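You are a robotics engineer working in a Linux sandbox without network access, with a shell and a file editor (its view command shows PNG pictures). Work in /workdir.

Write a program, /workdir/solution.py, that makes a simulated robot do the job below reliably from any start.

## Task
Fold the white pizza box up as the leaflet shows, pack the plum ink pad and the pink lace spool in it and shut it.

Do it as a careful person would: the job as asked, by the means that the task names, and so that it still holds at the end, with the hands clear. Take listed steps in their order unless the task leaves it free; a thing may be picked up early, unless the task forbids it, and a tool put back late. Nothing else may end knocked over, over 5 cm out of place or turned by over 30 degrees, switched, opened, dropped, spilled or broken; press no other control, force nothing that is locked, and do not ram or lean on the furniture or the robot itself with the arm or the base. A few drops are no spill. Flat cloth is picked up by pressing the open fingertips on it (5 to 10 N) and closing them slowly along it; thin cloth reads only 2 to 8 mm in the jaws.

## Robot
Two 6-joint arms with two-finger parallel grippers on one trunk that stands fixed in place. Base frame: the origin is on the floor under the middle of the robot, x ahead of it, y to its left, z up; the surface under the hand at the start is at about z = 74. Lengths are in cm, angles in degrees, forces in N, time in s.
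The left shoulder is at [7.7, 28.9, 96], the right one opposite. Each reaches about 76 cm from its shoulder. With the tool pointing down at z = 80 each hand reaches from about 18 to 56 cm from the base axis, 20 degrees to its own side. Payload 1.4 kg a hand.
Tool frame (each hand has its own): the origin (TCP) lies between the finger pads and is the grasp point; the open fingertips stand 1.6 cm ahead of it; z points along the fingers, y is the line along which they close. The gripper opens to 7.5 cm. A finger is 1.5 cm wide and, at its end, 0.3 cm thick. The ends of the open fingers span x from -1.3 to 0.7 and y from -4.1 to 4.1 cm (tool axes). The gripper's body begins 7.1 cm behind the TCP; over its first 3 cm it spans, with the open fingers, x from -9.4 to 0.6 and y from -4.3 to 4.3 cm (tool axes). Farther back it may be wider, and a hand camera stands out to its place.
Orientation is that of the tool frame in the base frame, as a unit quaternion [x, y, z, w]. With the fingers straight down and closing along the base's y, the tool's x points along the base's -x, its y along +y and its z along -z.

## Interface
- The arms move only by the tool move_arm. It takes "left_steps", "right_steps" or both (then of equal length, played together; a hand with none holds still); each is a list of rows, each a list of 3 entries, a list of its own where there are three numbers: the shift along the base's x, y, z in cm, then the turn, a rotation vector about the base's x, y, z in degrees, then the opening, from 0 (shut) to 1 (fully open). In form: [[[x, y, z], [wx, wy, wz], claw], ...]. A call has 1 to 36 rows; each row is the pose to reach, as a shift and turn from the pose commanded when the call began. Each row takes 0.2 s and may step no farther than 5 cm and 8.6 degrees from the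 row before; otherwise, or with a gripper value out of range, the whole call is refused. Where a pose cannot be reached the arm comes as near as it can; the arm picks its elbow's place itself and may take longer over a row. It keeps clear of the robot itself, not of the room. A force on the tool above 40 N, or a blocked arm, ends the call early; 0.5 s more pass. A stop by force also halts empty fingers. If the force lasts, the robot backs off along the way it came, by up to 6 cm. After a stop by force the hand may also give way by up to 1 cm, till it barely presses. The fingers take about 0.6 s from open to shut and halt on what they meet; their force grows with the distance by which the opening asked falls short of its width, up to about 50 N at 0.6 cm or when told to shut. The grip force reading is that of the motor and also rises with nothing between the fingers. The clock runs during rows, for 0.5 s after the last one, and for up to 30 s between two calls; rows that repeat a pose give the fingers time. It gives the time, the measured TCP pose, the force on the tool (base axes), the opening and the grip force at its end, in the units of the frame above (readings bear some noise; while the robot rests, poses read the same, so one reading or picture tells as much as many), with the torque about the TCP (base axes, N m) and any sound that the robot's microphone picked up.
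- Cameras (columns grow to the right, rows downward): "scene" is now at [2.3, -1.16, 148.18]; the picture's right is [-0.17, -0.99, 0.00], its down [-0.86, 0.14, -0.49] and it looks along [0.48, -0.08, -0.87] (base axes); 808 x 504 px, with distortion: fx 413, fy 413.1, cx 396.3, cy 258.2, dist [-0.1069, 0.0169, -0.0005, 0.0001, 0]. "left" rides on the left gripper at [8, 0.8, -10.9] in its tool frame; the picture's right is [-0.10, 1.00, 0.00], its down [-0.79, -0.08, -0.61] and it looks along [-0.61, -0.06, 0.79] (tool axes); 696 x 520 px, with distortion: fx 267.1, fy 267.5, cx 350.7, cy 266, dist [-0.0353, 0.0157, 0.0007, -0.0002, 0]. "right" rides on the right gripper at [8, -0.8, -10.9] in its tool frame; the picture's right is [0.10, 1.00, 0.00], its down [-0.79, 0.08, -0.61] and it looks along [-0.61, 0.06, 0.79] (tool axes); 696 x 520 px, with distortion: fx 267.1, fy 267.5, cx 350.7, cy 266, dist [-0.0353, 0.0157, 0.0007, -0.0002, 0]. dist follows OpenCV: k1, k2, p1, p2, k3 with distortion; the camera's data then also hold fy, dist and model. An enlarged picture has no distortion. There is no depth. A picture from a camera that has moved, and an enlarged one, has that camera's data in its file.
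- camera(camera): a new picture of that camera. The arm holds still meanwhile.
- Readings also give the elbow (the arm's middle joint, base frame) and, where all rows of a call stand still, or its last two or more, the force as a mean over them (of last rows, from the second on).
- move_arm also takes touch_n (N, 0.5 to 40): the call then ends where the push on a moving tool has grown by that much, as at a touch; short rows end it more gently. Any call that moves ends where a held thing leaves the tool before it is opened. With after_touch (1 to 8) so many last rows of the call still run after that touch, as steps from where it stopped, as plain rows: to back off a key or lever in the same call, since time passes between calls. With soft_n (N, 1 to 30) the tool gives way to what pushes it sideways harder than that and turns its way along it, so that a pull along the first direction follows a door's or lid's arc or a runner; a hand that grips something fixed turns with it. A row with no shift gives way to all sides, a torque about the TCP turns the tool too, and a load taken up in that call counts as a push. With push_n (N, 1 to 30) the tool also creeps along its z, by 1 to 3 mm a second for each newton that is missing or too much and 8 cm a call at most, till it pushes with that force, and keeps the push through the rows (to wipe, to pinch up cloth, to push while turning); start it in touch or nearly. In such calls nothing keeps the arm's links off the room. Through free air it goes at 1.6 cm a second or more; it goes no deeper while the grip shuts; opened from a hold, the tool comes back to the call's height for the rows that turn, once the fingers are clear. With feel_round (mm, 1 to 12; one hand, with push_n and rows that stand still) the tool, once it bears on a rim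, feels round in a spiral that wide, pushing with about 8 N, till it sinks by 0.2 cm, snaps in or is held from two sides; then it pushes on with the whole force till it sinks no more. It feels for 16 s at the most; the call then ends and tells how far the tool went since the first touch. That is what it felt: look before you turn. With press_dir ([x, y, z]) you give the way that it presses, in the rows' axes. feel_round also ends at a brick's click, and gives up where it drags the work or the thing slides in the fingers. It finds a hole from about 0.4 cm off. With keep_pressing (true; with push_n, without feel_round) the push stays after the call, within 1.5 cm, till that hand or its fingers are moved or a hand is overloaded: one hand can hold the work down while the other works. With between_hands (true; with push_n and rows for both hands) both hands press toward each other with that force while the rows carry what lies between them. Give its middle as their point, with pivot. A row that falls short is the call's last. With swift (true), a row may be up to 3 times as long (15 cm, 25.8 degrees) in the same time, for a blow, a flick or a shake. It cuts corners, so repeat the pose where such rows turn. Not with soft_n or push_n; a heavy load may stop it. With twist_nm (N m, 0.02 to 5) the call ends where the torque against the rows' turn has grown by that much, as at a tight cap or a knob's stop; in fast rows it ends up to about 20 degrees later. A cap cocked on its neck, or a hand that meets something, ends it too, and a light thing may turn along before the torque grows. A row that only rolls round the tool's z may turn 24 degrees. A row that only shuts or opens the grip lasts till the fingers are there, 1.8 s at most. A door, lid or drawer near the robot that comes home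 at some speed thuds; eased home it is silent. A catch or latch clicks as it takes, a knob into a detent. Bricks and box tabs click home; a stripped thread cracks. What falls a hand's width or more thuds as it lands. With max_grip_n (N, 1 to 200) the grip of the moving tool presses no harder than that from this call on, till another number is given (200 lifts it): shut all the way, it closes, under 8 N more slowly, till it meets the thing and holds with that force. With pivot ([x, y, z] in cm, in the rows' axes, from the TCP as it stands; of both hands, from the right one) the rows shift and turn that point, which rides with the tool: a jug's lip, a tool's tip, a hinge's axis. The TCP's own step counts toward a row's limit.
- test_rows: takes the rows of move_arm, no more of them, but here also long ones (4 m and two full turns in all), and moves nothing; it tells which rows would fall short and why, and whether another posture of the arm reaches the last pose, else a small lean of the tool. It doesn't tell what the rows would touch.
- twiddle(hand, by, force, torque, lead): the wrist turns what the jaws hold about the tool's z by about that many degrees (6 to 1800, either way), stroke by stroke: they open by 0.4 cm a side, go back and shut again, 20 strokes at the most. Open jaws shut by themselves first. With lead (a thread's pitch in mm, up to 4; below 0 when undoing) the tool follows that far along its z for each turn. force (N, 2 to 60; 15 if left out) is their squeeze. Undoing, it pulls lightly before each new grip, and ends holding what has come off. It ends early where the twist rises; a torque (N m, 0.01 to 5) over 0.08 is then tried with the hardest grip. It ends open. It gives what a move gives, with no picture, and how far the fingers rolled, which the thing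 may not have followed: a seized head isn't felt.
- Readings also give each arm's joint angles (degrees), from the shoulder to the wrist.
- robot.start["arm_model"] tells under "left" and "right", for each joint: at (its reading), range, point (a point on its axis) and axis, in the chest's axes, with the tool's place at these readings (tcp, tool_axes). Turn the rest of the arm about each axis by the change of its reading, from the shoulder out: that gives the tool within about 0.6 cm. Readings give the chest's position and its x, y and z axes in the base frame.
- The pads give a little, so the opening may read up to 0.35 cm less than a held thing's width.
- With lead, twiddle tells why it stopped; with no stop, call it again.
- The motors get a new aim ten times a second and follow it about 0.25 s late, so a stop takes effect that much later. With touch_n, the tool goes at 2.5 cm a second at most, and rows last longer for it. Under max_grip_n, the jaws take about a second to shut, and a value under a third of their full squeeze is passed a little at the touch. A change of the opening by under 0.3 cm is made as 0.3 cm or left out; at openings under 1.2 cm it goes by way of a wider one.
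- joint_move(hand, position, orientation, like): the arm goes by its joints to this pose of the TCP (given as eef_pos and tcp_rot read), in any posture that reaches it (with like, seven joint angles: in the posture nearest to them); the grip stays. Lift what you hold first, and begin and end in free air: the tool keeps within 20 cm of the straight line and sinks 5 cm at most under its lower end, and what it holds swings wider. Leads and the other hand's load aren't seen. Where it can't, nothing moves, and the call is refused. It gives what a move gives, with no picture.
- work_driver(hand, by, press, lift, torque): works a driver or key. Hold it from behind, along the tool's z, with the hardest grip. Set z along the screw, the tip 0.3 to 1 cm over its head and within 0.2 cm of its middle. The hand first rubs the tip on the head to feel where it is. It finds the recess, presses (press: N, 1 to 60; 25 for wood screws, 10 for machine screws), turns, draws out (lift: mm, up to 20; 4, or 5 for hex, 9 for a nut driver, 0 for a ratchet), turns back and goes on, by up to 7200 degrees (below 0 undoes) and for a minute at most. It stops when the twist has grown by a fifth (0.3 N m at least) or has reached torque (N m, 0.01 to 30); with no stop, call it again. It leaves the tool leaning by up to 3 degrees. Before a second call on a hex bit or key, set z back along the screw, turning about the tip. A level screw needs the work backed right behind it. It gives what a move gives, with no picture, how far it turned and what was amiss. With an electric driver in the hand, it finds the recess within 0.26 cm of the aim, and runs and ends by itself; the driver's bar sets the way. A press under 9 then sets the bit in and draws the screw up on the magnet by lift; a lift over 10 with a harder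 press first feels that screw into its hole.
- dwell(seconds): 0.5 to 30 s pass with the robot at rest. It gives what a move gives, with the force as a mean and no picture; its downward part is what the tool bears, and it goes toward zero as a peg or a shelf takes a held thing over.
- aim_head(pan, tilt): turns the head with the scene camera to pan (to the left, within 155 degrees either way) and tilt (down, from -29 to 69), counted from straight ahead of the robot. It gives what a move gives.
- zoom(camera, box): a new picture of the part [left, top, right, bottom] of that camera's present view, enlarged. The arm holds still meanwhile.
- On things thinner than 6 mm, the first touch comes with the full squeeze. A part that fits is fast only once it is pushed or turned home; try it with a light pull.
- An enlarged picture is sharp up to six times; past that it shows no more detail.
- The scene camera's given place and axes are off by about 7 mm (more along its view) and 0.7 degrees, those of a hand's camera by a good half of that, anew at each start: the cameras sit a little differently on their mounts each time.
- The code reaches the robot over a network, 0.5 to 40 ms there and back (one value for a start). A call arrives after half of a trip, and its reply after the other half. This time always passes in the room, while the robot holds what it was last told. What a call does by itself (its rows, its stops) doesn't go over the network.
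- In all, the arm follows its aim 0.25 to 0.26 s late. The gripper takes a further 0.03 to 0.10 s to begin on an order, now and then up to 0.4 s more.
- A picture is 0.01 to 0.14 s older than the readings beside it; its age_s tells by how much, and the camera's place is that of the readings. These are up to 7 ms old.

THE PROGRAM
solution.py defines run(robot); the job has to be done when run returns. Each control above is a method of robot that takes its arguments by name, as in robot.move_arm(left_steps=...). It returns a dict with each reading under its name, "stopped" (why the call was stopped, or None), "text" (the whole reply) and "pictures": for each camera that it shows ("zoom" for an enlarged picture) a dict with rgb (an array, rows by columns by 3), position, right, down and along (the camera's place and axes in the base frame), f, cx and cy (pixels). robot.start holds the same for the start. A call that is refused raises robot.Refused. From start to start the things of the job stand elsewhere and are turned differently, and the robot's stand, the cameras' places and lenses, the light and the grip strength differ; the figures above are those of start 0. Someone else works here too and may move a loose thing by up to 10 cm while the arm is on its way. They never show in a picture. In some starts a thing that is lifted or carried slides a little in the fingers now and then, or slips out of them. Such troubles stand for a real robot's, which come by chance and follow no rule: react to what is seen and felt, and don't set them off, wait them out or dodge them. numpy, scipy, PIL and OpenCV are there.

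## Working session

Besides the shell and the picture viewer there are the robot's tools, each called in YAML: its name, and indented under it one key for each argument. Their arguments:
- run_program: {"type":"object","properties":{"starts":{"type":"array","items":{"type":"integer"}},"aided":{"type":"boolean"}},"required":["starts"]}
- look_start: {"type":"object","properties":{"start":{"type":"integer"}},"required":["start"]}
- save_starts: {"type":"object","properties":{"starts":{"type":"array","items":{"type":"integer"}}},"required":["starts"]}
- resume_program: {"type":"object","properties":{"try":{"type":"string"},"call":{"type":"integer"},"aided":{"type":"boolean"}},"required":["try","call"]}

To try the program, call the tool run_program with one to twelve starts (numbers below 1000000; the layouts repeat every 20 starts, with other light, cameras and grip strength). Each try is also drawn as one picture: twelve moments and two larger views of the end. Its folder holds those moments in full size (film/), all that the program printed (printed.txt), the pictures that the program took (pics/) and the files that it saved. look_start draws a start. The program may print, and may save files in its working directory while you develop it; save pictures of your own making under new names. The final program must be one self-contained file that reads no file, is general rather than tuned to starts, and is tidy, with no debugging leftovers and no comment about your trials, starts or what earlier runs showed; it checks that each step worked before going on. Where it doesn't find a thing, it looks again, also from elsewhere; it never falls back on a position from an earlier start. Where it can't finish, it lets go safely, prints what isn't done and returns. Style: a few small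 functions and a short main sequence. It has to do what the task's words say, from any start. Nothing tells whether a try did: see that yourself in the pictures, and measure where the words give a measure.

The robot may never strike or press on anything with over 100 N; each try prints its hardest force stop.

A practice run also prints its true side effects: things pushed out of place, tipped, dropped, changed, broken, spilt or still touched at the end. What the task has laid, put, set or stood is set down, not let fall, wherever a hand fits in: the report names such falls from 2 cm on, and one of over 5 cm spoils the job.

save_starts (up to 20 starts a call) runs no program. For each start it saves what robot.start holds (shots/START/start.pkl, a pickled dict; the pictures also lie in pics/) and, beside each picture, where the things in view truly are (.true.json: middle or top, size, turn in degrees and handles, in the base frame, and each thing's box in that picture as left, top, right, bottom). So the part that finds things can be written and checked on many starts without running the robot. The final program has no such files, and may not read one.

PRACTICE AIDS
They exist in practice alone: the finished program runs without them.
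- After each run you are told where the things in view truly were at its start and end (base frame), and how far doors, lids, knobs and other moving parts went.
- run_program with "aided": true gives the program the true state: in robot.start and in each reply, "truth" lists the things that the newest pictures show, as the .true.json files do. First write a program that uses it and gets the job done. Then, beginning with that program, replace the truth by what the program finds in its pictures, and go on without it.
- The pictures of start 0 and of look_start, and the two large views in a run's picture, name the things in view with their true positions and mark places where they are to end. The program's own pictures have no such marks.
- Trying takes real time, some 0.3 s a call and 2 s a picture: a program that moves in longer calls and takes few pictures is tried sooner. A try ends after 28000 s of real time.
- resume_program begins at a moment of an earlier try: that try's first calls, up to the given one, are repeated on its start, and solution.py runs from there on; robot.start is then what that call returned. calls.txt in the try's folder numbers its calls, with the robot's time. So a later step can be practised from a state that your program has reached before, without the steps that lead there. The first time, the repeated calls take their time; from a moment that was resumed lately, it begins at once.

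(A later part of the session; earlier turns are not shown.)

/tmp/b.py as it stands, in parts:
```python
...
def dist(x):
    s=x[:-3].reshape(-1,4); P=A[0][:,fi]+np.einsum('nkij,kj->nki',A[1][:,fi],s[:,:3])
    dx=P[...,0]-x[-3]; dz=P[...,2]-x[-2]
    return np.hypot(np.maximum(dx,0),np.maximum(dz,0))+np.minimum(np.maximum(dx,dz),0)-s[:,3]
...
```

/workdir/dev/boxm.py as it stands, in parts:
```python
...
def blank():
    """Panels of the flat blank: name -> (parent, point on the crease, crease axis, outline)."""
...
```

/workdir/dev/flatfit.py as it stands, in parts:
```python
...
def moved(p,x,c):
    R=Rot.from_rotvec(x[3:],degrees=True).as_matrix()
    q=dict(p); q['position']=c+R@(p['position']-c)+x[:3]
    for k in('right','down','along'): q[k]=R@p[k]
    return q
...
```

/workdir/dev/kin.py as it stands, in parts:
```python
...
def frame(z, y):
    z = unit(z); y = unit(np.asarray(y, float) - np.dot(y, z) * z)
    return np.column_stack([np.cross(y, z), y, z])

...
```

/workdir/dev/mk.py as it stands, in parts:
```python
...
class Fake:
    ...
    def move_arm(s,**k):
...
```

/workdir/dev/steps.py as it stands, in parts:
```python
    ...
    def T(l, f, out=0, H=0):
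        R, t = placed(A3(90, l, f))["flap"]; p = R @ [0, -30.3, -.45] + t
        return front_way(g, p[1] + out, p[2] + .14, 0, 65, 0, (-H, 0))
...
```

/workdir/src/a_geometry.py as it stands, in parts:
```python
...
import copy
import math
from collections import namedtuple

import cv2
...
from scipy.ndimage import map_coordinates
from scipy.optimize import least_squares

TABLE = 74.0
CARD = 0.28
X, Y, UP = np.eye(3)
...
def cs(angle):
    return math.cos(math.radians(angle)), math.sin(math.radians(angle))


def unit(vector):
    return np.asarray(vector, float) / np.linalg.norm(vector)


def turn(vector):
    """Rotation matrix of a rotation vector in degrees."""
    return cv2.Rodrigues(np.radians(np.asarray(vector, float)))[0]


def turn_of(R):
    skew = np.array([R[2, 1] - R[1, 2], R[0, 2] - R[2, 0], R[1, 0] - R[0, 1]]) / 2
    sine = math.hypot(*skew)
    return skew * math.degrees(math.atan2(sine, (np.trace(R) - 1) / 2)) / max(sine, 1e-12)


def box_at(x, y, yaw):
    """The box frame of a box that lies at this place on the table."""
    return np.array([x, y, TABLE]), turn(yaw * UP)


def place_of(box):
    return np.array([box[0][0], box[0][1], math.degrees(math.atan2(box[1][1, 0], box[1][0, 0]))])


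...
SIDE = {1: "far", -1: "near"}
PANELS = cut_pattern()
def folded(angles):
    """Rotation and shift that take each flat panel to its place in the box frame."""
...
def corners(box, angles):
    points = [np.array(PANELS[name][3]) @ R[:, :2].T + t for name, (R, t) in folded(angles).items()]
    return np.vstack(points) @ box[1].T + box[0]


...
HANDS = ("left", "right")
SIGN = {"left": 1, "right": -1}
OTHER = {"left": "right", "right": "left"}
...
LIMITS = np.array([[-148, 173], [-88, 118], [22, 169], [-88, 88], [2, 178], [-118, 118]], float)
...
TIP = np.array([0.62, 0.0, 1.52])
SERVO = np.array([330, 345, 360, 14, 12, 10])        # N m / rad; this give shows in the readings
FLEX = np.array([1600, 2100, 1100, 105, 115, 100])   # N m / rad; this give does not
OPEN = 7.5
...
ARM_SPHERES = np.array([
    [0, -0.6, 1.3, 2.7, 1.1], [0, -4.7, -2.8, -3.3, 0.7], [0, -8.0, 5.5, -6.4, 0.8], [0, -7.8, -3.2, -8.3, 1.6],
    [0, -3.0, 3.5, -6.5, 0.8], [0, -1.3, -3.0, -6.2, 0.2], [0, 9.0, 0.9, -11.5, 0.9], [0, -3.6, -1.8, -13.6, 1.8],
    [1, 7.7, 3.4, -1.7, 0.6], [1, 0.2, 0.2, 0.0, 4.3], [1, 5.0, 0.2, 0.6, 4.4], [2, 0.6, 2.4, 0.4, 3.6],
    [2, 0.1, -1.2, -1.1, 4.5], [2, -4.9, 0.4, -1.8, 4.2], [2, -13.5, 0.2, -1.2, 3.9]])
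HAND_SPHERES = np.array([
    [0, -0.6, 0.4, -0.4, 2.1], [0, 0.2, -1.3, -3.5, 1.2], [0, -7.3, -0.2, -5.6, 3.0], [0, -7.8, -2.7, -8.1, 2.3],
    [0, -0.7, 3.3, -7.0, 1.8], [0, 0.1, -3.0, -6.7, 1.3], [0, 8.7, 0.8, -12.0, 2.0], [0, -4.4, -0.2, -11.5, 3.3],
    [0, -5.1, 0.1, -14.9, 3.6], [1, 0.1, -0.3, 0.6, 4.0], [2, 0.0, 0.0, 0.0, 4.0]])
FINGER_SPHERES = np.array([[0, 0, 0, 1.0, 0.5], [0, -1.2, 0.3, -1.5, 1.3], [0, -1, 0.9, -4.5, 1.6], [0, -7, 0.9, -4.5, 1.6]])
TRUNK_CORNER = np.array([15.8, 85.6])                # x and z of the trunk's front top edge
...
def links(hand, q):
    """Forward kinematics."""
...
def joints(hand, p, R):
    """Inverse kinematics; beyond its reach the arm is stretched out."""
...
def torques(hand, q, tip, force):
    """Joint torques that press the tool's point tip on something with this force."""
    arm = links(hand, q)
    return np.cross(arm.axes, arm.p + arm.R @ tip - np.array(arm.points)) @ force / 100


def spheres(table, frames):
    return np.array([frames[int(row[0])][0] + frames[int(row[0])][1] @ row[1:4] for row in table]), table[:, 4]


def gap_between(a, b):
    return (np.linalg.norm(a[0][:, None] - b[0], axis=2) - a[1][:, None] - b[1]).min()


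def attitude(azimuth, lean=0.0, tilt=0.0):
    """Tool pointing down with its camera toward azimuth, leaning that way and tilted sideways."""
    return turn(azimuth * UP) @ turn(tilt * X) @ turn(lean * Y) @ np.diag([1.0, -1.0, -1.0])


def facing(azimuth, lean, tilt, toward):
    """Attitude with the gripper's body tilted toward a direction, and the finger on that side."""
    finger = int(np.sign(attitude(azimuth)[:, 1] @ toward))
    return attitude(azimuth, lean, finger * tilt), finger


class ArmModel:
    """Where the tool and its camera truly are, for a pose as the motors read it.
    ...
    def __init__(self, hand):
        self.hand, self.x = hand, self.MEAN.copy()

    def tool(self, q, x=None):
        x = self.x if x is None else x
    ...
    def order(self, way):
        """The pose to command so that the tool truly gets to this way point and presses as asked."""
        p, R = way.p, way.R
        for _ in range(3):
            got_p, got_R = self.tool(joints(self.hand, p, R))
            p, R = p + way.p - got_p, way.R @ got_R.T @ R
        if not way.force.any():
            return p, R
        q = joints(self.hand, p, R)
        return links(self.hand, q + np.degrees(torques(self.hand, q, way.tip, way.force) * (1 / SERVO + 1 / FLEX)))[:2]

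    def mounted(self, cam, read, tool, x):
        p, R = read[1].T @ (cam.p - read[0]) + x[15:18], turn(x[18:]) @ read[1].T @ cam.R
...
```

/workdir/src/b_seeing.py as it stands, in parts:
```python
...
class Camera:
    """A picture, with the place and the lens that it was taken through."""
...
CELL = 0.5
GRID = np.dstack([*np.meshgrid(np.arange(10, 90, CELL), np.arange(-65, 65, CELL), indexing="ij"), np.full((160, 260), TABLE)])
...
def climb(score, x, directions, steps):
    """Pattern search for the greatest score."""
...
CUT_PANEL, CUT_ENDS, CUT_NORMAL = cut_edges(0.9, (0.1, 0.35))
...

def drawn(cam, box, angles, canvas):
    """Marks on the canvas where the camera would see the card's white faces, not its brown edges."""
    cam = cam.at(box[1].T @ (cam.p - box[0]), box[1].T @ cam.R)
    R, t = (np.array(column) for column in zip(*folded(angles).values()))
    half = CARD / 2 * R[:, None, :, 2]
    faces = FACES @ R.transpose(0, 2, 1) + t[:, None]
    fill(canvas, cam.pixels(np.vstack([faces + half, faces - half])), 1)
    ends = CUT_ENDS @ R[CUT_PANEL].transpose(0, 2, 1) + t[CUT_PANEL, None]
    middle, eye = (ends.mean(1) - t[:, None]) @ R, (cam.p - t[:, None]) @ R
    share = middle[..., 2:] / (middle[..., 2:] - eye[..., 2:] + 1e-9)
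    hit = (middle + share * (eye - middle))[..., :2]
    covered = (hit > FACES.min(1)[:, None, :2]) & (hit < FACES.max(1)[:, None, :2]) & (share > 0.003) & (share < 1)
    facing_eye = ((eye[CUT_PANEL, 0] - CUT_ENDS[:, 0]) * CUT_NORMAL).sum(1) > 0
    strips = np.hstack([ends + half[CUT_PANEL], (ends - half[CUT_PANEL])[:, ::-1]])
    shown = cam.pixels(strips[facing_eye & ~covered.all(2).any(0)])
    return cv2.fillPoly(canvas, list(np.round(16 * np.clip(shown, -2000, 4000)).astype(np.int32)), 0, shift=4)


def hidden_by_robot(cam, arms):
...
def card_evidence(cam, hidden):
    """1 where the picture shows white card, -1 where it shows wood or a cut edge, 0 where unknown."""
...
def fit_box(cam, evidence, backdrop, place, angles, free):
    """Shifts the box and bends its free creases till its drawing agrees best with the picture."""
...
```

```bash
cd /workdir && cat > src/c_cell.py <<'E'


# ---------------------------------------------------------------- the robot and what it knows

Way = namedtuple("Way", "p R opening tip force")
WORLD = box_at(0, 0, 0)
USUAL_PLACE = np.array([40.0, 6.0, 0.0])


class Stopped(Exception):
    """A move did not end as planned; the step has to be begun anew."""


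def way_in(frame, point, R, opening=0.0, finger=0, force=(0, 0, 0)):
    """A way point: a finger's tip (0: the middle between both) at this point, pressing with this force."""
    tip, R = TIP + finger * opening / 2 * Y, frame[1] @ R
    return Way(frame[0] + frame[1] @ point - R @ tip, R, opening, tip, frame[1] @ force)


def in_step(ways):
    """Pairs up the hands' way points; a hand that has run out of them stays at its last."""
    count = max(map(len, ways.values()))
    return [{hand: own[min(i, len(own) - 1)] for hand, own in ways.items()} for i in range(count)]


def parked(hand):
    return way_in(WORLD, (30, 42 * SIGN[hand], 22), attitude(140 * SIGN[hand]), OPEN)


class Cell:
    def __init__(self, robot):
        self.robot, self.reply = robot, robot.start
        self.model = {hand: ArmModel(hand) for hand in HANDS}
        self.aim = {hand: self.read(hand) for hand in HANDS}
        self.opening = dict.fromkeys(HANDS, OPEN)
        self.box, self.angles = box_at(*USUAL_PLACE), dict.fromkeys(PANELS, 0.0)
        self.eye, self.obstacles, self.distances, self.table_edge = None, np.zeros(GRID.shape[:2], np.uint8), None, 0.0
        self.items, self.pinching = {}, False

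    def call(self, control, **arguments):
        self.reply = {**self.reply, **getattr(self.robot, control)(**arguments)}
        return self.reply

    def wait(self, seconds):
        self.call("dwell", seconds=seconds)

    def read(self, hand):
        return np.array(self.reply[hand + "_eef_pos"], float), Rotation.from_quat(self.reply[hand + "_tcp_rot"]).as_matrix()

    def width(self, hand):
        return self.reply[hand + "_width"]

    def feel(self, hand, tip):
        """Where this point of the tool truly is and the force that it exerts, from the joints' give."""
        q = joints(hand, *self.read(hand))
        give = joints(hand, *self.aim[hand]) + self.model[hand].droop - q
        p, R = self.model[hand].tool(q - give * SERVO / FLEX)
        weight = np.array([1, 1, 1, 7, 7, 7])
        return p + R @ tip, np.linalg.lstsq(torques(hand, q, tip, np.eye(3)) * weight[:, None], weight * SERVO * np.radians(give), rcond=None)[0]

    def way(self, *arguments, **options):
        return way_in(self.box, *arguments, **options)

    def swing(self, hand, way):
        """Way points that take the hand to this one by an even turn of its joints."""
        model = self.model[hand]
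        start, end = joints(hand, *self.aim[hand]), joints(hand, *model.order(way))
        stops = np.linspace(start, end, int(abs(end - start).max() / 7) + 2)[1:-1]
        return [Way(*model.tool(q), way.opening, TIP, np.zeros(3)) for q in stops] + [way]

    def move(self, ways, cm=3.0, deg=7.5, **options):
        """Takes each hand through its way points, at most cm and deg a row."""
        goals = [{hand: (*self.model[hand].order(way), way.opening) for hand, way in stage.items()} for stage in in_step(ways)]
        for _ in range(12):
            rows = self.rows_through(goals, cm, deg)
            goals = self.play(rows[:36], options) + rows[36:]
            if not goals:
                return
        raise Stopped("the move does not come to an end")

    def rows_through(self, goals, cm, deg):
        rows, last = [], dict(self.aim)
        for goal in goals:
            legs = {hand: (p - last[hand][0], turn_of(R @ last[hand][1].T)) for hand, (p, R, _) in goal.items()}
            count = max(1, *(math.ceil(max(np.linalg.norm(shift) / cm, np.linalg.norm(spin) / deg) - 1e-3) for shift, spin in legs.values()))
            rows += [{hand: (last[hand][0] + shift * i / count, turn(spin * i / count) @ last[hand][1], goal[hand][2])
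                      for hand, (shift, spin) in legs.items()} for i in range(1, count + 1)]
            last.update(goal)
        return rows

    def play(self, rows, options):
        """One call of move_arm. Returns the rows that are left if it ended because card slid out of the jaws."""
        steps = {hand + "_steps": [[(row[hand][0] - self.aim[hand][0]).tolist(), turn_of(row[hand][1] @ self.aim[hand][1].T).tolist(),
                                    min(row[hand][2] / OPEN, 1.0)] for row in rows] for hand in rows[0]}
        reply = self.call("move_arm", **steps, **options)
        for hand, (p, R, opening) in rows[-1].items():
            self.aim[hand], self.opening[hand] = (p, R), opening
        meant = {hand: (*self.aim[hand], self.opening[hand]) for hand in HANDS}
        short = [hand for hand in HANDS if hand + " hand out of reach" in reply["text"]]
        self.aim.update({hand: self.read(hand) for hand in (HANDS if reply["stopped"] else short)})
        if reply["stopped"] and "left the tool" in reply["stopped"]:
            row = re.search(r"row (\d+)", reply["stopped"])
            return [{**meant, **rest} for rest in rows[min(int(row[1]) if row else 36, len(rows)) - 1:]]
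        if reply["stopped"] or short:
            raise Stopped(reply["stopped"] or "out of reach")
        return []

    def go(self, hand, ways, **options):
        self.move({hand: ways}, **options)

    def park(self, *hands):
        self.move({hand: self.swing(hand, parked(hand)) for hand in hands}, cm=4.5, deg=8.4)

    def touch(self, hand, way):
        """Lowers the fingertip on to the surface at this way point and corrects the arm's height by it."""
        for depth in np.arange(0.15, 1.7, 0.25):
            self.go(hand, [way._replace(p=way.p - depth * UP)] * 2, cm=0.4)
            tip, force = self.feel(hand, way.tip)
            if force[2] < -7:
                self.model[hand].x[2] -= tip[2] - (way.p + way.R @ way.tip)[2]
                return
        raise Stopped("nothing under the fingertip")

    def picture(self, around, half=120):
        """An enlarged picture of these points from the head."""
        pixels = self.eye.pixels(around)
        size = np.array(self.eye.image.shape[1::-1])
        half = min(max(half, *((np.ptp(pixels, axis=0) / 2 + 18) * [1, 1.6])), 300) * np.array([1, 1 / 1.6])
        middle = np.clip((pixels.min(0) + pixels.max(0)) / 2, half, size - half)
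        reply = self.call("zoom", camera="scene", box=[int(edge) for edge in (*(middle - half), *(middle + half))])
        return Camera(reply["pictures"]["zoom"]).at(self.eye.p, self.eye.R)

    def evidence(self, cam):
        return card_evidence(cam, hidden_by_robot(cam, [links(hand, joints(hand, *self.read(hand))) for hand in HANDS]))

    def look(self, *free, **expected):
        """Measures the box's place and the named creases anew; returns how far the box has moved."""
        self.angles.update(expected)
        before = corners(self.box, self.angles)
        for _ in range(3):
            cam, place = self.picture(corners(self.box, self.angles)), place_of(self.box)
            rows, columns = np.array([(20, 90), (20, 170), (80, 90), (80, 170)]).T
            lift = cv2.getPerspectiveTransform(np.float32([columns, rows]).T.copy(), np.float32(cam.pixels(GRID[rows, columns])))
            backdrop = cv2.warpPerspective(self.obstacles, lift, cam.image.shape[1::-1])
            found, angles, fit = fit_box(cam, self.evidence(cam), backdrop, place, self.angles, [*free, *expected])
            self.box, self.angles = box_at(*found), {**self.angles, **angles}
            if fit > 0.85 and math.dist(found[:2], place[:2]) < 2:
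                return np.linalg.norm(corners(self.box, self.angles)[:4] - before[:4], axis=1).max()
        raise Stopped("the box does not look as it should")

    def make_sure(self):
        """Ends the step if the box is no longer where the hands are heading."""
        if self.look() > 1.5:
            raise Stopped("the box has been moved")

    def clearance(self, points):
        """How far each point is from the items on the table and from the leaflet, which leans back."""
        height = points[:, 2] - TABLE
        cells = (points[:, :2] - 0.45 * height[:, None] * [1, 0] - GRID[0, 0, :2]) / CELL
        gaps = [0.9 * map_coordinates(self.distances, cells.T, order=1, mode="nearest")]
        for item, place in self.items.values():
            beside = abs((points - [*place[:2], TABLE]) @ turn(place[2] * UP))[:, :2] - item.rim.max(0)[:2]
            gaps.append(np.maximum(beside.max(1), height - item.height))
        return np.min(gaps, axis=0)


class Rehearsal(Cell):
    """Takes down the poses of a step without moving, to judge where the box should lie for it."""

    def __init__(self, cell, act):
        self.__dict__.update(cell.__dict__, angles=dict(cell.angles), stages=[{}], shapes=[])
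        self.look()
        act(self)

    def call(self, control, **arguments):
        return self.reply

    def swing(self, hand, way):
        return [way]

    def move(self, ways, **options):
        stages = in_step(ways)
        for stage in stages:
            known = self.stages[-1]
            change = max(np.linalg.norm(way.p - known[hand].p) / 3 + np.linalg.norm(way.R - known[hand].R) / 0.5
                         + np.linalg.norm(way.force - known[hand].force) / 8 if hand in known else 9 for hand, way in stage.items())
            if change > (0.3 if stage is stages[-1] else 1):
                self.stages.append({**known, **stage})

    def park(self, *hands):
        self.stages.append({hand: way for hand, way in self.stages[-1].items() if hand not in hands})

    def touch(self, hand, way):
        self.go(hand, [way])

    def look(self, *free, **expected):
        self.angles.update(expected)
        self.shapes.append(rim_of(WORLD, self.angles) - WORLD[0])
        return 0.0

    def margins(self, place):
        """The room (about in cm) that the step has with the box at this place, by what limits it."""
        box = box_at(*place)
        R = box[1] @ self.box[1].T
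        shape = np.vstack(self.shapes) @ box[1].T + box[0]
        found = {"table": [place[0] - 5.5 - self.table_edge + 1], "things": [self.clearance(shape).min()],
                 "joints": [], "trunk": [], "arms": [9]}
        solids = {}
        for stage in self.stages:
            for hand, way in stage.items():
                if id(way) not in solids:
                    there = way._replace(p=box[0] + R @ (way.p - self.box[0]), R=R @ way.R, force=R @ way.force)
                    solids[id(way)] = self.judge(hand, there, found)
            if len(stage) == 2:
                left, right = (solids[id(way)] for way in stage.values())
                found["arms"] += [gap_between(left[0], right[0]), gap_between(left[1], right[1]) - 0.5]
        return {limit: min(values) for limit, values in found.items()}

    def judge(self, hand, way, found):
        q = joints(hand, *self.model[hand].order(way))
        told, true = links(hand, q).frames, links(hand, joints(hand, way.p, way.R)).frames
        fingers = np.vstack([(FINGER_SPHERES + [0, 0, way.opening / 2, 0, 0]) * [1, 1, side, 1, 1] for side in (1, -1)])
        found["joints"].append((np.minimum(q - LIMITS[:, 0], LIMITS[:, 1] - q) / [3, 3, 7, 3, 3, 3]).min())
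        for frames in (told, true):
            centres, radii = spheres(HAND_SPHERES, frames)
            beyond = centres[:, ::2] - TRUNK_CORNER
            found["trunk"].append((np.hypot(*np.maximum(beyond, 0).T) + np.minimum(beyond.max(1), 0) - radii).min() - 0.5)
        centres, radii = spheres(np.vstack([HAND_SPHERES[2:], fingers]), true)
        found["things"].append((self.clearance(centres) - radii).min())
        return spheres(ARM_SPHERES, told), spheres(np.vstack([ARM_SPHERES, fingers]), true)

    def best_place(self):
        """Where the box lies now if there is room enough, else the nearest place with more of it."""
        here = place_of(self.box)

        def merit(place):
            room = np.array(list(self.margins(place).values()))
            return -np.log(np.exp(-2 * room).sum() + math.exp(-4)) / 2 - 0.02 * np.linalg.norm((place - here) * [1, 1, 0.3])

        staying = merit(here)
        if staying > 1.2:
            return here
        place, best = climb(merit, max(here, USUAL_PLACE, key=merit), np.diag([1, 1.5, 3.5]), (3, 1.5, 0.7))
        return place if best > staying + 0.25 else here
E
python3 - <<'E'
import re
p='/workdir/src/a_geometry.py'; s=open(p).read()
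s=s.replace("import math\n","import math\nimport re\n")
s=s.replace("from scipy.optimize import least_squares\n","from scipy.optimize import least_squares\nfrom scipy.spatial.transform import Rotation\n")
s=s.replace("        self.hand, self.x = hand, self.MEAN.copy()\n","        self.hand, self.x = hand, self.MEAN.copy()\n        self.droop = np.zeros(6)    # by how much the joints come to rest off their command\n")
s=s.replace("""        if not way.force.any():
            return p, R
        q = joints(self.hand, p, R)
        return links(self.hand, q + np.degrees(torques(self.hand, q, way.tip, way.force) * (1 / SERVO + 1 / FLEX)))[:2]
""","""        q = joints(self.hand, p, R)
        give = np.degrees(torques(self.hand, q, way.tip, way.force) * (1 / SERVO + 1 / FLEX)) if way.force.any() else 0
        return links(self.hand, q + give - self.droop)[:2]
""")
open(p,'w').write(s)
p='/workdir/src/b_seeing.py'; s=open(p).read()
s=s.replace('''def drawn(cam''','''def rim_of(box, angles):
    """Points along the card's cut edges."""
    R, t = (np.array(column)[CUT_PANEL] for column in zip(*folded(angles).values()))
    return ((CUT_ENDS[:, :1] @ R.transpose(0, 2, 1))[:, 0] + t) @ box[1].T + box[0]


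def drawn(cam''')
open(p,'w').write(s)
E
cat > src/e_folding.py <<'E'


# ---------------------------------------------------------------- the tray

def hold_down(cell, hand, u, v, lean, force, tilt=0):
    """Pins the blank to the table with the shut fingers."""
    R = attitude(90 * SIGN[hand], lean, tilt)
    cell.go(hand, cell.swing(hand, cell.way((u, v, 9), R)))
    cell.make_sure()
    cell.go(hand, [cell.way((u, v, 1.0), R)])
    cell.touch(hand, cell.way((u, v, CARD), R))
    cell.go(hand, [cell.way((u, v, CARD - 0.05), R, force=force)], cm=0.4)
    return [cell.way((u, v, w), R) for w in (0.2, 1.0)], [cell.way((u, v, 9), R)]


def stop_holding(cell, hand, hold):
    cell.park(OTHER[hand])
    cell.go(hand, hold[0], cm=0.5)
    cell.go(hand, hold[1])
    cell.park(hand)


def flick(cell, hand, hinge, outward, length, azimuth, lean, push, top, step):
    """Lifts a panel that lies flat by pressing a finger's pad against its cut edge and swinging it up."""
    R, finger = facing(azimuth, lean, 5, outward)

    def at(angle, out=0.1, up=0.0, push=0.0, down=0.0):
        c, n = cs(angle)
        bending = np.interp(angle, (0, 13, 40), (0, 29, 41)) / length if push else 0
        point = hinge + (length + out) * (c * outward + n * UP) + up * UP
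        return cell.way(point, R, 6, finger, -push * outward + ((bending - push * n) / c - down) * UP)

    cell.go(hand, cell.swing(hand, at(0, 0.8, 8)) + [at(0, 0.8, 0.8)])
    cell.touch(hand, at(0, 0.7))
    cell.go(hand, [at(0, 0.7, down=4)] + [at(0, push=newton, down=4) for newton in np.linspace(1, push, 7)], cm=1)
    cell.go(hand, [at(angle, push=push * (1 + angle / 100)) for angle in np.arange(0, top + 1, step)], cm=2)
    cell.go(hand, [at(top, 0, push=push / 2), at(top, 0), at(top - 15, 2.5, 1), at(top - 15, 2.5, 7)], cm=2)


def lift_side(cell, s, attempt):
    hand = "left" if s > 0 else "right"
    hold = hold_down(cell, OTHER[hand], -6.5 if s > 0 else 3, 0, 38, (6 * s, 0, -19), tilt=10)
    flick(cell, hand, (8.65 * s, 0.3 * SIGN[hand], 0), s * X, 4.8, 90 * SIGN[hand], 38, 13 + 2 * attempt, 44, 4)
    stop_holding(cell, OTHER[hand], hold)
    cell.look(**{SIDE[s]: 20})


def raise_side(cell, s, attempt):
    """Pushes a lifted side over, well beyond upright, so that it springs back to upright."""
    hand, start, top = "left" if s > 0 else "right", cell.angles[SIDE[s]], 140 + 2 * attempt
    R, finger = facing(90 * SIGN[hand], 38, 0, s * X)

    def at(angle, out=0.0, up=0.0, push=0.0):
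        c, n = cs(angle)
        edge = np.array([4.8 * c + 0.14 * n + 0.55, max(4.8 * n - 0.85, 0.15)])
        face = np.array([3.8 * c + 0.14 * n + 0.25, 0.14 + 3.8 * n - 0.14 * c])
        u, w = edge + np.interp(angle, (80, 110), (0, 1)) * (face - edge)
        direction = -s * X if angle < 90 else -s * n * X + c * UP
        point = (s * (8.65 + u + out), 0.3 * SIGN[hand], w + up)
        return cell.way(point, R, np.interp(angle, (30, 100), (0, OPEN)), -finger, push * direction)

    def needed(angle):
        return np.interp(angle, (start, start + 15, 45, 70), (3, 11, 10, 6.5)) if start < 30 else 6.5

    hold = hold_down(cell, OTHER[hand], -6.5 if s > 0 else 2.5, 0 if s > 0 else 1, 38, (6 * s, 0, -19), tilt=10 if s > 0 else 6)
    cell.go(hand, cell.swing(hand, at(start, 1.0, 7)) + [at(start, 1.0, 2.5)])
    cell.go(hand, [at(start, 1.0), at(start, push=3)], cm=1.2)
    cell.go(hand, [at(angle, push=needed(angle)) for angle in [*np.arange(start + 10, top, 10), top]], cm=1)
    cell.wait(8)
    cell.go(hand, [at(angle) for angle in np.linspace(top - 12, 77, 5)] + [at(77, 0.8), at(77, 0.8, 6)], cm=1.5)
    stop_holding(cell, OTHER[hand], hold)
    cell.look(**{SIDE[s]: 83})


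def ear_name(s, hand):
    return f"{SIDE[s]} {'front' if hand == 'left' else 'back'} ear"


def fold_ear(cell, s, hand, attempt):
    """Grips an ear from above and twists it in."""
    t, wall = SIGN[hand], cell.angles[SIDE[s]]
    start, top = max(cell.angles[ear_name(s, hand)], 0 if s > 0 else 22), 142 + 5 * attempt

    def at(angle, opening=0.0, up=0.0, wall=89):
        along = np.array([-s * cs(angle)[1], t * cs(angle)[0], 0])
        azimuth = math.degrees(math.atan2(along[1], along[0]))
        R, out = (attitude(azimuth, 20), 4.7) if s > 0 else (attitude(azimuth + 180), 3.0)
        return cell.way((s * (8.65 + 2.3 * cs(wall)[0]), t * 7.58, 2.4 + up) + out * along, R, opening)

    hold = hold_down(cell, OTHER[hand], 0, -11 * t, 30, (0, 0, -8))
    cell.go(hand, cell.swing(hand, at(start, 5, 6, wall)) + [at(start, 5, 0, wall)])
    cell.go(hand, [at(start, wall=wall)] * 5, max_grip_n=20)
    cell.go(hand, [at(angle) for angle in np.linspace(start, top, 19)], deg=8)
    cell.wait(6)
    cell.go(hand, [at(angle) for angle in np.linspace(top, 88, 8)] + [at(88, 2.5)] * 4 + [at(88, 2.5, 6)], deg=8)
    stop_holding(cell, OTHER[hand], hold)
    cell.look(SIDE[s], **{ear_name(s, hand): 84})


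def before_front(cell, v, w, opening, tilt, side, force=(0, 0), u=-1, lean=17):
    """The left hand across the front wall, with its outer (1) or inner (-1) fingertip at v, w."""
    R, outer = facing(180, lean, tilt, Y)
    return cell.way((u, v, w), R, opening, side * outer, (0, *force))


def hold_for_front(cell):
    return hold_down(cell, "right", 0, -4, 32, (0, 4, -16))


def lift_front(cell, attempt):
    hold = hold_for_front(cell)
    flick(cell, "left", (0, 7.9, 0), Y, 10.05, 180, 25, 9 + 2 * attempt, 30, 2.5)
    stop_holding(cell, "right", hold)
    cell.look("front", "inner", top=22)


def raise_front(cell, attempt):
    """Slides a finger under the lifted front and swings it up against the ears."""
    def at(v, w, force=(0, 0)):
        return before_front(cell, v, w, 3.5, 30, 1, force)

    def rising(angle):
        (c, n), length = cs(angle), np.interp(angle, (13, 45), (9.7, 9.3))
        return at(6.9 + length * c, length * n - 1.7, 4.5 * np.array(cs(angle + 110)))

    hold = hold_for_front(cell)
    cell.go("left", cell.swing("left", at(19.5, 8)))
    cell.go("left", [at(19.5, 4), at(19.5, 0.5), at(17.5, 0.5), at(16.3, 0.5, (-2, 0))], cm=1.2)
    cell.go("left", [rising(angle) for angle in (*range(15, 41, 5), *range(46, 101, 6))], cm=1.2)
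    cell.go("left", [at(9, 7.5), at(14, 7), at(17, 7), at(18, 12)], cm=1.5)
    stop_holding(cell, "right", hold)
    cell.look("top", "inner", front=50)


def roll_front(cell, attempt):
    """Bends the front wall's top over the ears and presses the inner wall home."""
    def at(v, w, opening, tilt, force=(0, 0)):
        return before_front(cell, v, w, opening, tilt, -1, force)

    def on_inner(top, inner, r, push, slide):
        (c1, n1), (c, n) = cs(top), cs(top + inner)
        return 7.9 - 0.68 * n1 - r * n + 0.14 * c, 4.96 + 0.68 * c1 + r * c + 0.14 * n, (-push * c - slide * n, slide * c - push * n)

    def pressing(top, inner, r, push, slide, opening, tilt):
        v, w, force = on_inner(top, inner, r, push, slide)
        return [at(v + 0.2, w, opening, tilt, force)] * 2

    def closing(inner):
        (v, w, force), tilt = on_inner(88, inner, 3.5, 8, 4), np.interp(inner, (35, 60, 82), (20, 10, 0))
        return [at(v, w, (8.1 - v) / cs(tilt)[0], tilt, (0, force[1]))] * 3

    hold = hold_for_front(cell)
    cell.go("left", cell.swing("left", at(18, 12, 5, 20)) + [at(18, 6.2, 5, 20)])
    cell.go("left", [at(13, 6.2, 5, 20), at(10.5, 6.4, 5, 20, (-2, 0)), at(8.5, 6.6, 6, 22, (-4, 0))], cm=1.2)
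    for top, push in ((40, 9), (55, 14), (70, 17), (85, 19), (92, 21)):
        cell.go("left", pressing(top, 10, 1.3, push, 0.15 * push, 7, 24), cm=0.6)
    cell.wait(3)
    for inner, r, push in ((15, 2.0, 16), (25, 2.8, 12), (35, 3.4, 10)):
        cell.go("left", pressing(90, inner, r, push, 0.8 * push, 6, 22), cm=0.6)
    for inner in (45, 60, 72, 82):
        cell.go("left", closing(inner), cm=0.6)
    for opening in (1.7, 1.3, 0.9, 0.55):
        cell.go("left", [before_front(cell, 7.56, 1.3, opening, 0, 0, (0, -3))] * 4, max_grip_n=200)
    cell.go("left", [before_front(cell, 7.56, w, 4.5, 0, 0) for w in (1.3, 1.3, 1.3, 1.3, 1.3, 12)])
    stop_holding(cell, "right", hold)
    cell.look(front=90, top=80, inner=100, far=89, near=89)


def drag(cell, place):
    """Slides the blank over the table under two fingertips."""
    start = place_of(cell.box)
    u = np.clip(39 - (start[0] + place[0]) / 2, -3.5, 3.5)
    spots = {"left": (u, 4), "right": (u, -15)}

    def at(hand, place, w, force=(0, 0, 0)):
        x, y, _ = box_at(*place)[0] + turn(place[2] * UP) @ (*spots[hand], 0)
        return way_in(WORLD, (x, y, w), attitude(110 * SIGN[hand], 22), force=force)

    def sliding(hand, share):
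        ahead = unit(at(hand, place, 0).p - at(hand, start, 0).p + 1e-6)
        return at(hand, start + share * (place - start), CARD - 0.05, 4.5 * ahead - 8 * UP)

    cell.move({hand: cell.swing(hand, at(hand, start, 9)) for hand in HANDS})
    cell.make_sure()
    cell.move({hand: [at(hand, start, 1)] for hand in HANDS})
    for hand in HANDS:
        cell.touch(hand, at(hand, start, CARD))
    cell.move({hand: [sliding(hand, share) for share in np.linspace(0, 1, 11)] + [at(hand, place, CARD - 0.05, -8 * UP)] * 2 for hand in HANDS}, cm=1.2)
    cell.move({hand: [at(hand, place, w) for w in (0.3, 1, 9)] for hand in HANDS})
    cell.park(*HANDS)
    cell.box = box_at(*place)
    cell.look()


# ---------------------------------------------------------------- the lid

def on_front(cell, opening=0.0, w=1.3, box=None):
    return way_in(box or cell.box, (-1, 7.56, w), attitude(180, 10), opening)


def pinch_front(cell):
    """The left hand takes the tray by its front wall."""
    if not cell.pinching:
        cell.go("left", cell.swing("left", on_front(cell, 4, 10)))
        cell.make_sure()
        cell.go("left", [on_front(cell, 4)] + [on_front(cell)] * 5, max_grip_n=200)
        cell.pinching = True
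    cell.go("left", [on_front(cell)])


def release_front(cell):
    if cell.pinching:
        cell.go("left", [on_front(cell, 3)] * 3 + [on_front(cell, 3, 10)])
        cell.pinching = False
        cell.park("left")
        cell.look()


def carry(cell, place):
    pinch_front(cell)
    cell.go("left", [on_front(cell, box=box_at(*stop)) for stop in np.linspace(place_of(cell.box), place, 6)[1:]], cm=1.5, deg=4)
    cell.box = box_at(*place)
    cell.look("back", "lid")


def behind(cell, v, w, tilt, opening=0.0, force=(0, 0), side=1):
    """The right hand lying flat behind the box, with its lower fingertip at v, w."""
    R, lower = facing(180, 12, tilt, -Y)
    return cell.way((0, v, w), R, opening, side * lower, (0, *force))


def outside_lid(back, lid, r, out):
    """The point (v, w) that lies r along the lid and out beyond its middle layer, and the lid's normal."""
    (cb, nb), (c, n) = cs(back), cs(back + lid)
    return np.array([-7.9 - 4.8 * cb - r * c - out * n, 0.14 + 4.8 * nb + r * n - out * c]), np.array([n, c])


def raise_back(cell, attempt):
    """Tips the tray forward to get the right hand under the lid, and pushes the back wall upright."""
    def tipped(angle):
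        R, edge = turn(-angle * X), np.array([0, 8.04, 0])
        return on_front(cell, box=(cell.box[0] + cell.box[1] @ (edge - R @ edge), cell.box[1] @ R))

    def on_lid(back, lid, r, tilt=72, out=0.0, push=0.0, slide=0.0):
        point, normal = outside_lid(back, lid, r, 0.3 + out)
        return behind(cell, *point, tilt, force=push * normal + slide * normal[::-1] * [-1, 1])

    pinch_front(cell)
    cell.go("left", [tipped(angle) for angle in (5, 10, 15)], deg=3)
    cell.go("right", cell.swing("right", behind(cell, -38, 14, 65)) + [behind(cell, -36, 6.5, 72), behind(cell, -27.5, 6.5, 72)])
    cell.move({"left": [tipped(angle) for angle in (12, 8, 4, 0)], "right": [on_lid(12, 12, 16), on_lid(15, 15, 16)]}, cm=1.5, deg=3)
    cell.go("right", [on_lid(25, 20, 16, push=1.5), on_lid(35, 25, 16, push=1.5)], cm=2)
    cell.go("right", [on_lid(back, 25, r, push=30 / (r + 4.5), slide=-1) for back, r in ((45, 10), (50, 7), (55, 4))], cm=2)
    cell.go("right", [on_lid(back, 25, 3.5, 65, push=4.5) for back in (64, 73, 82, 91)], cm=1)
    cell.wait(7)
    cell.go("right", [on_lid(back, 20, 3.5, 70) for back in (80, 65, 50)]
            + [on_lid(45, 20, 3.5, 70, 3), behind(cell, -32, 9, 65), cell.way((0, -34, 20), attitude(200, 20))], cm=2)
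    cell.park("right")
    cell.look(back=43, lid=3)


def astride(cell, panel, angles, point, heading, flip, opening):
    """Fingers on both faces of a panel; the point and the fingers' heading are those on the flat blank."""
    R, t = folded({**cell.angles, **angles})[panel]
    along = np.array([*cs(heading), 0])
    return cell.way(R @ (*point, 0) + t, R @ np.column_stack([np.cross(flip * UP, along), flip * UP, along]), opening)


def fold_wing(cell, s, attempt):
    """Grips a wing from the lid's end and twists it in."""
    wing, back, lid = SIDE[s] + " wing", cell.angles["back"], cell.angles["lid"]
    start, top, r, heading = max(15, cell.angles[wing]), 152, 2.8, 90 + 15 * s
    rest = 0.66 * (top - 14)

    def at(angle, opening=0.0, out=0.0, loose=0.0, share=1.0):
        now = {"lid": lid + share * (60 - back - lid), wing: angle}
        way = astride(cell, wing, now, (s * (8.2 + r), -24.2) - out * np.array(cs(heading)), heading, s, opening)
        slack = r * (cs(angle)[1] - cs(cell.angles[wing])[1])
        return way._replace(p=way.p - loose * slack * cell.box[1] @ folded(cell.angles)["lid"][0][:, 2])

    pinch_front(cell)
    cell.go("right", cell.swing("right", at(start, 7, 4.5, 1, 0)) + [at(start, 7, 0, 1, 0)])
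    cell.go("right", [at(start, 7 * share, 0, share, 0) for share in (1, 0.75, 0.5, 0.25, 0, 0, 0)], max_grip_n=200)
    cell.go("right", [at(start + share * (top - start), share=share) for share in np.linspace(0, 1, 20)], deg=8)
    cell.wait(7)
    cell.go("right", [at(angle) for angle in np.linspace(top, rest, 9)] + [at(rest, 2.5)] * 4 + [at(rest, 2.5, 5.5)], deg=8)
    cell.park("right")
    cell.look("back", "lid", **{wing: 90})


def fold_flap(cell, attempt):
    """Bends the flap just so far that it stays springy: it holds the lid shut by pressing on the front wall."""
    start, top = np.array([cell.angles[name] for name in ("back", "lid", "flap")]), 105 + 5 * attempt
    bent, rest = np.array([40, 0, top]), np.array([start[0], 5, 0.66 * (top - 14)])

    def at(angles, opening=0.0, out=0.0):
        return astride(cell, "flap", dict(zip(("back", "lid", "flap"), angles)), (1, -29.1 - out), 58, 1, opening)

    pinch_front(cell)
    cell.go("right", cell.swing("right", at(start, 6, 4.5)) + [at(start, 6)] + [at(start)] * 5, max_grip_n=200)
    cell.go("right", [at(angles) for angles in np.linspace(start, bent, 19)], cm=2)
    cell.wait(7)
    cell.go("right", [at(angles) for angles in np.linspace(bent, rest, 9)] + [at(rest, 4)] * 4 + [at(rest, 4, 5)], cm=2)
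    cell.park("right")
    cell.look("back", "lid", flap=60)


def shut(cell, attempt):
    """The right hand swings back wall and lid over; the left backs the tray, then tucks the flap in."""
    def backing(push=0.0, v=8.04, w=4.3, opening=1.0):
        return before_front(cell, v, w, opening, 65, 1, (-push, 0), 0, 12)

    def lifting(back, lid, r, push=0.0, out=0.0):
        return behind(cell, *(outside_lid(back, lid, r, 0.4 + out)[0] - OPEN * np.array(cs(72))), 72, OPEN, (push, -push / 2))

    def swinging(lid, push, down):
        c, n = cs(lid)
        tilt = math.degrees(math.acos(-(0.14 - 0.14 * c + 1.14 * n) / OPEN)) - lid
        return behind(cell, -8.04, 3.8, tilt, OPEN, (push, -down))

    def tucking(lid, flap, out=0.0, push=0.0):
        R, t = folded({"back": 90, "lid": lid, "flap": flap})["flap"]
        _, v, w = R @ (0, -30.3, -0.45) + t
        return before_front(cell, v + out, w, 0, 65, 0, (-push, 0), 0, 12)

    back, lid, flap = (cell.angles[name] for name in ("back", "lid", "flap"))
    cell.go("left", cell.swing("left", before_front(cell, 12, 9, 1, 40, 1, u=0, lean=12)))
    cell.make_sure()
    cell.go("right", cell.swing("right", behind(cell, -34, 12, 60, OPEN)))
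    cell.move({"left": [backing(v=10, w=3.5), backing(v=8.2)],
               "right": [behind(cell, -32, 5, 72, OPEN), behind(cell, -24, 2.8, 72, OPEN), lifting(back, lid, 9, out=0.3)]}, cm=2)
    path = ((50, 2, 8.7, 0.5), (58, 4, 8.4, 1), (66, 6, 8.1, 1.5), (74, 8, 7.8, 2), (82, 10, 7.5, 2), (90, 13, 7.1, 2.5), (90, 22, 6.6, 2.5))
    cell.move({"left": [backing(stop[3]) for stop in path], "right": [lifting(*stop) for stop in path]})
    cell.go("right", [swinging(angle, 3, 2.5) for angle in (28, 34, 40, 44, 48, 52, 56, 60, 65)], cm=0.5, deg=4)
    cell.move({"left": [backing(2), backing(), backing(v=9, opening=0), backing(v=11, w=6, opening=0), tucking(65, flap, 3.5), tucking(65, flap, 1)],
               "right": [swinging(65, 2, 3), swinging(65, 0, 3)]}, cm=1.2)
    shares = np.linspace(0, 1, 7)
    cell.move({"left": [tucking(65, flap + (100 - flap) * share, push=4 * share) for share in shares],
               "right": [swinging(65, 4 * share, 2) for share in shares]})
    lids = (68, 71, 74, 77, 80)
    cell.move({"left": [tucking(angle, 100 - (angle - 65) / 4, push=4) for angle in lids], "right": [swinging(angle, 4, 4) for angle in lids]})
    cell.move({"left": [tucking(80, 96, push=2), tucking(80, 96), tucking(80, 95, 0.5), tucking(80, 95, 3), before_front(cell, 14, 12, 1, 40, 1)],
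               "right": [swinging(80, 1, 5), swinging(80, -1, 6), swinging(80, 0, 6)]}, cm=1.5)
    cell.go("right", [swinging(angle, 1, down) for angle, down in ((83, 7), (86, 8), (89, 10), (92, 12), (92, 14))], cm=0.5, deg=4)
    cell.wait(8)
    cell.go("right", [behind(cell, -8.2, 3.8, 8, OPEN, (0, -8)), behind(cell, -8.5, 4.2, 8, OPEN), behind(cell, -9.3, 5, 8, OPEN),
                      behind(cell, -22, 16, 30, OPEN)], cm=1)
    cell.park(*HANDS)
    cell.wait(5)
    cell.angles["flap"] = 88
    cell.look(back=88, lid=92)
E
sed -n 1,200p dev/kin.py | grep -n "def frame" -A4 dev/*.py | head
```

```text
dev/errm.py:3:def frames(hand,q):
dev/errm.py-4-    s=SIGN[hand]; sh,el,wr,w,t,R=links(hand,q)
dev/errm.py-5-    Rb=rot('z',-s*q[0]); R2=Rb@rot('y',q[1]); R3=Rb@rot('y',q[1]+q[2]-90); R4=Rb@rot('y',q[1]+q[2]+q[3]-180); R5=R4@rot('x',s*(q[4]-90))
dev/errm.py-6-    return [(np.array([6,30*s,92.]),np.eye(3)),(sh,Rb),(el,R2),(wr,R3),(w,R4),(w,R5),(t,R)]
dev/errm.py-7-def design(hand,q):
--
dev/kin.py:15:def frame(z, y):
dev/kin.py-16-    z = unit(z); y = unit(np.asarray(y, float) - np.dot(y, z) * z)
dev/kin.py-17-    return np.column_stack([np.cross(y, z), y, z])
dev/kin.py-18-
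```

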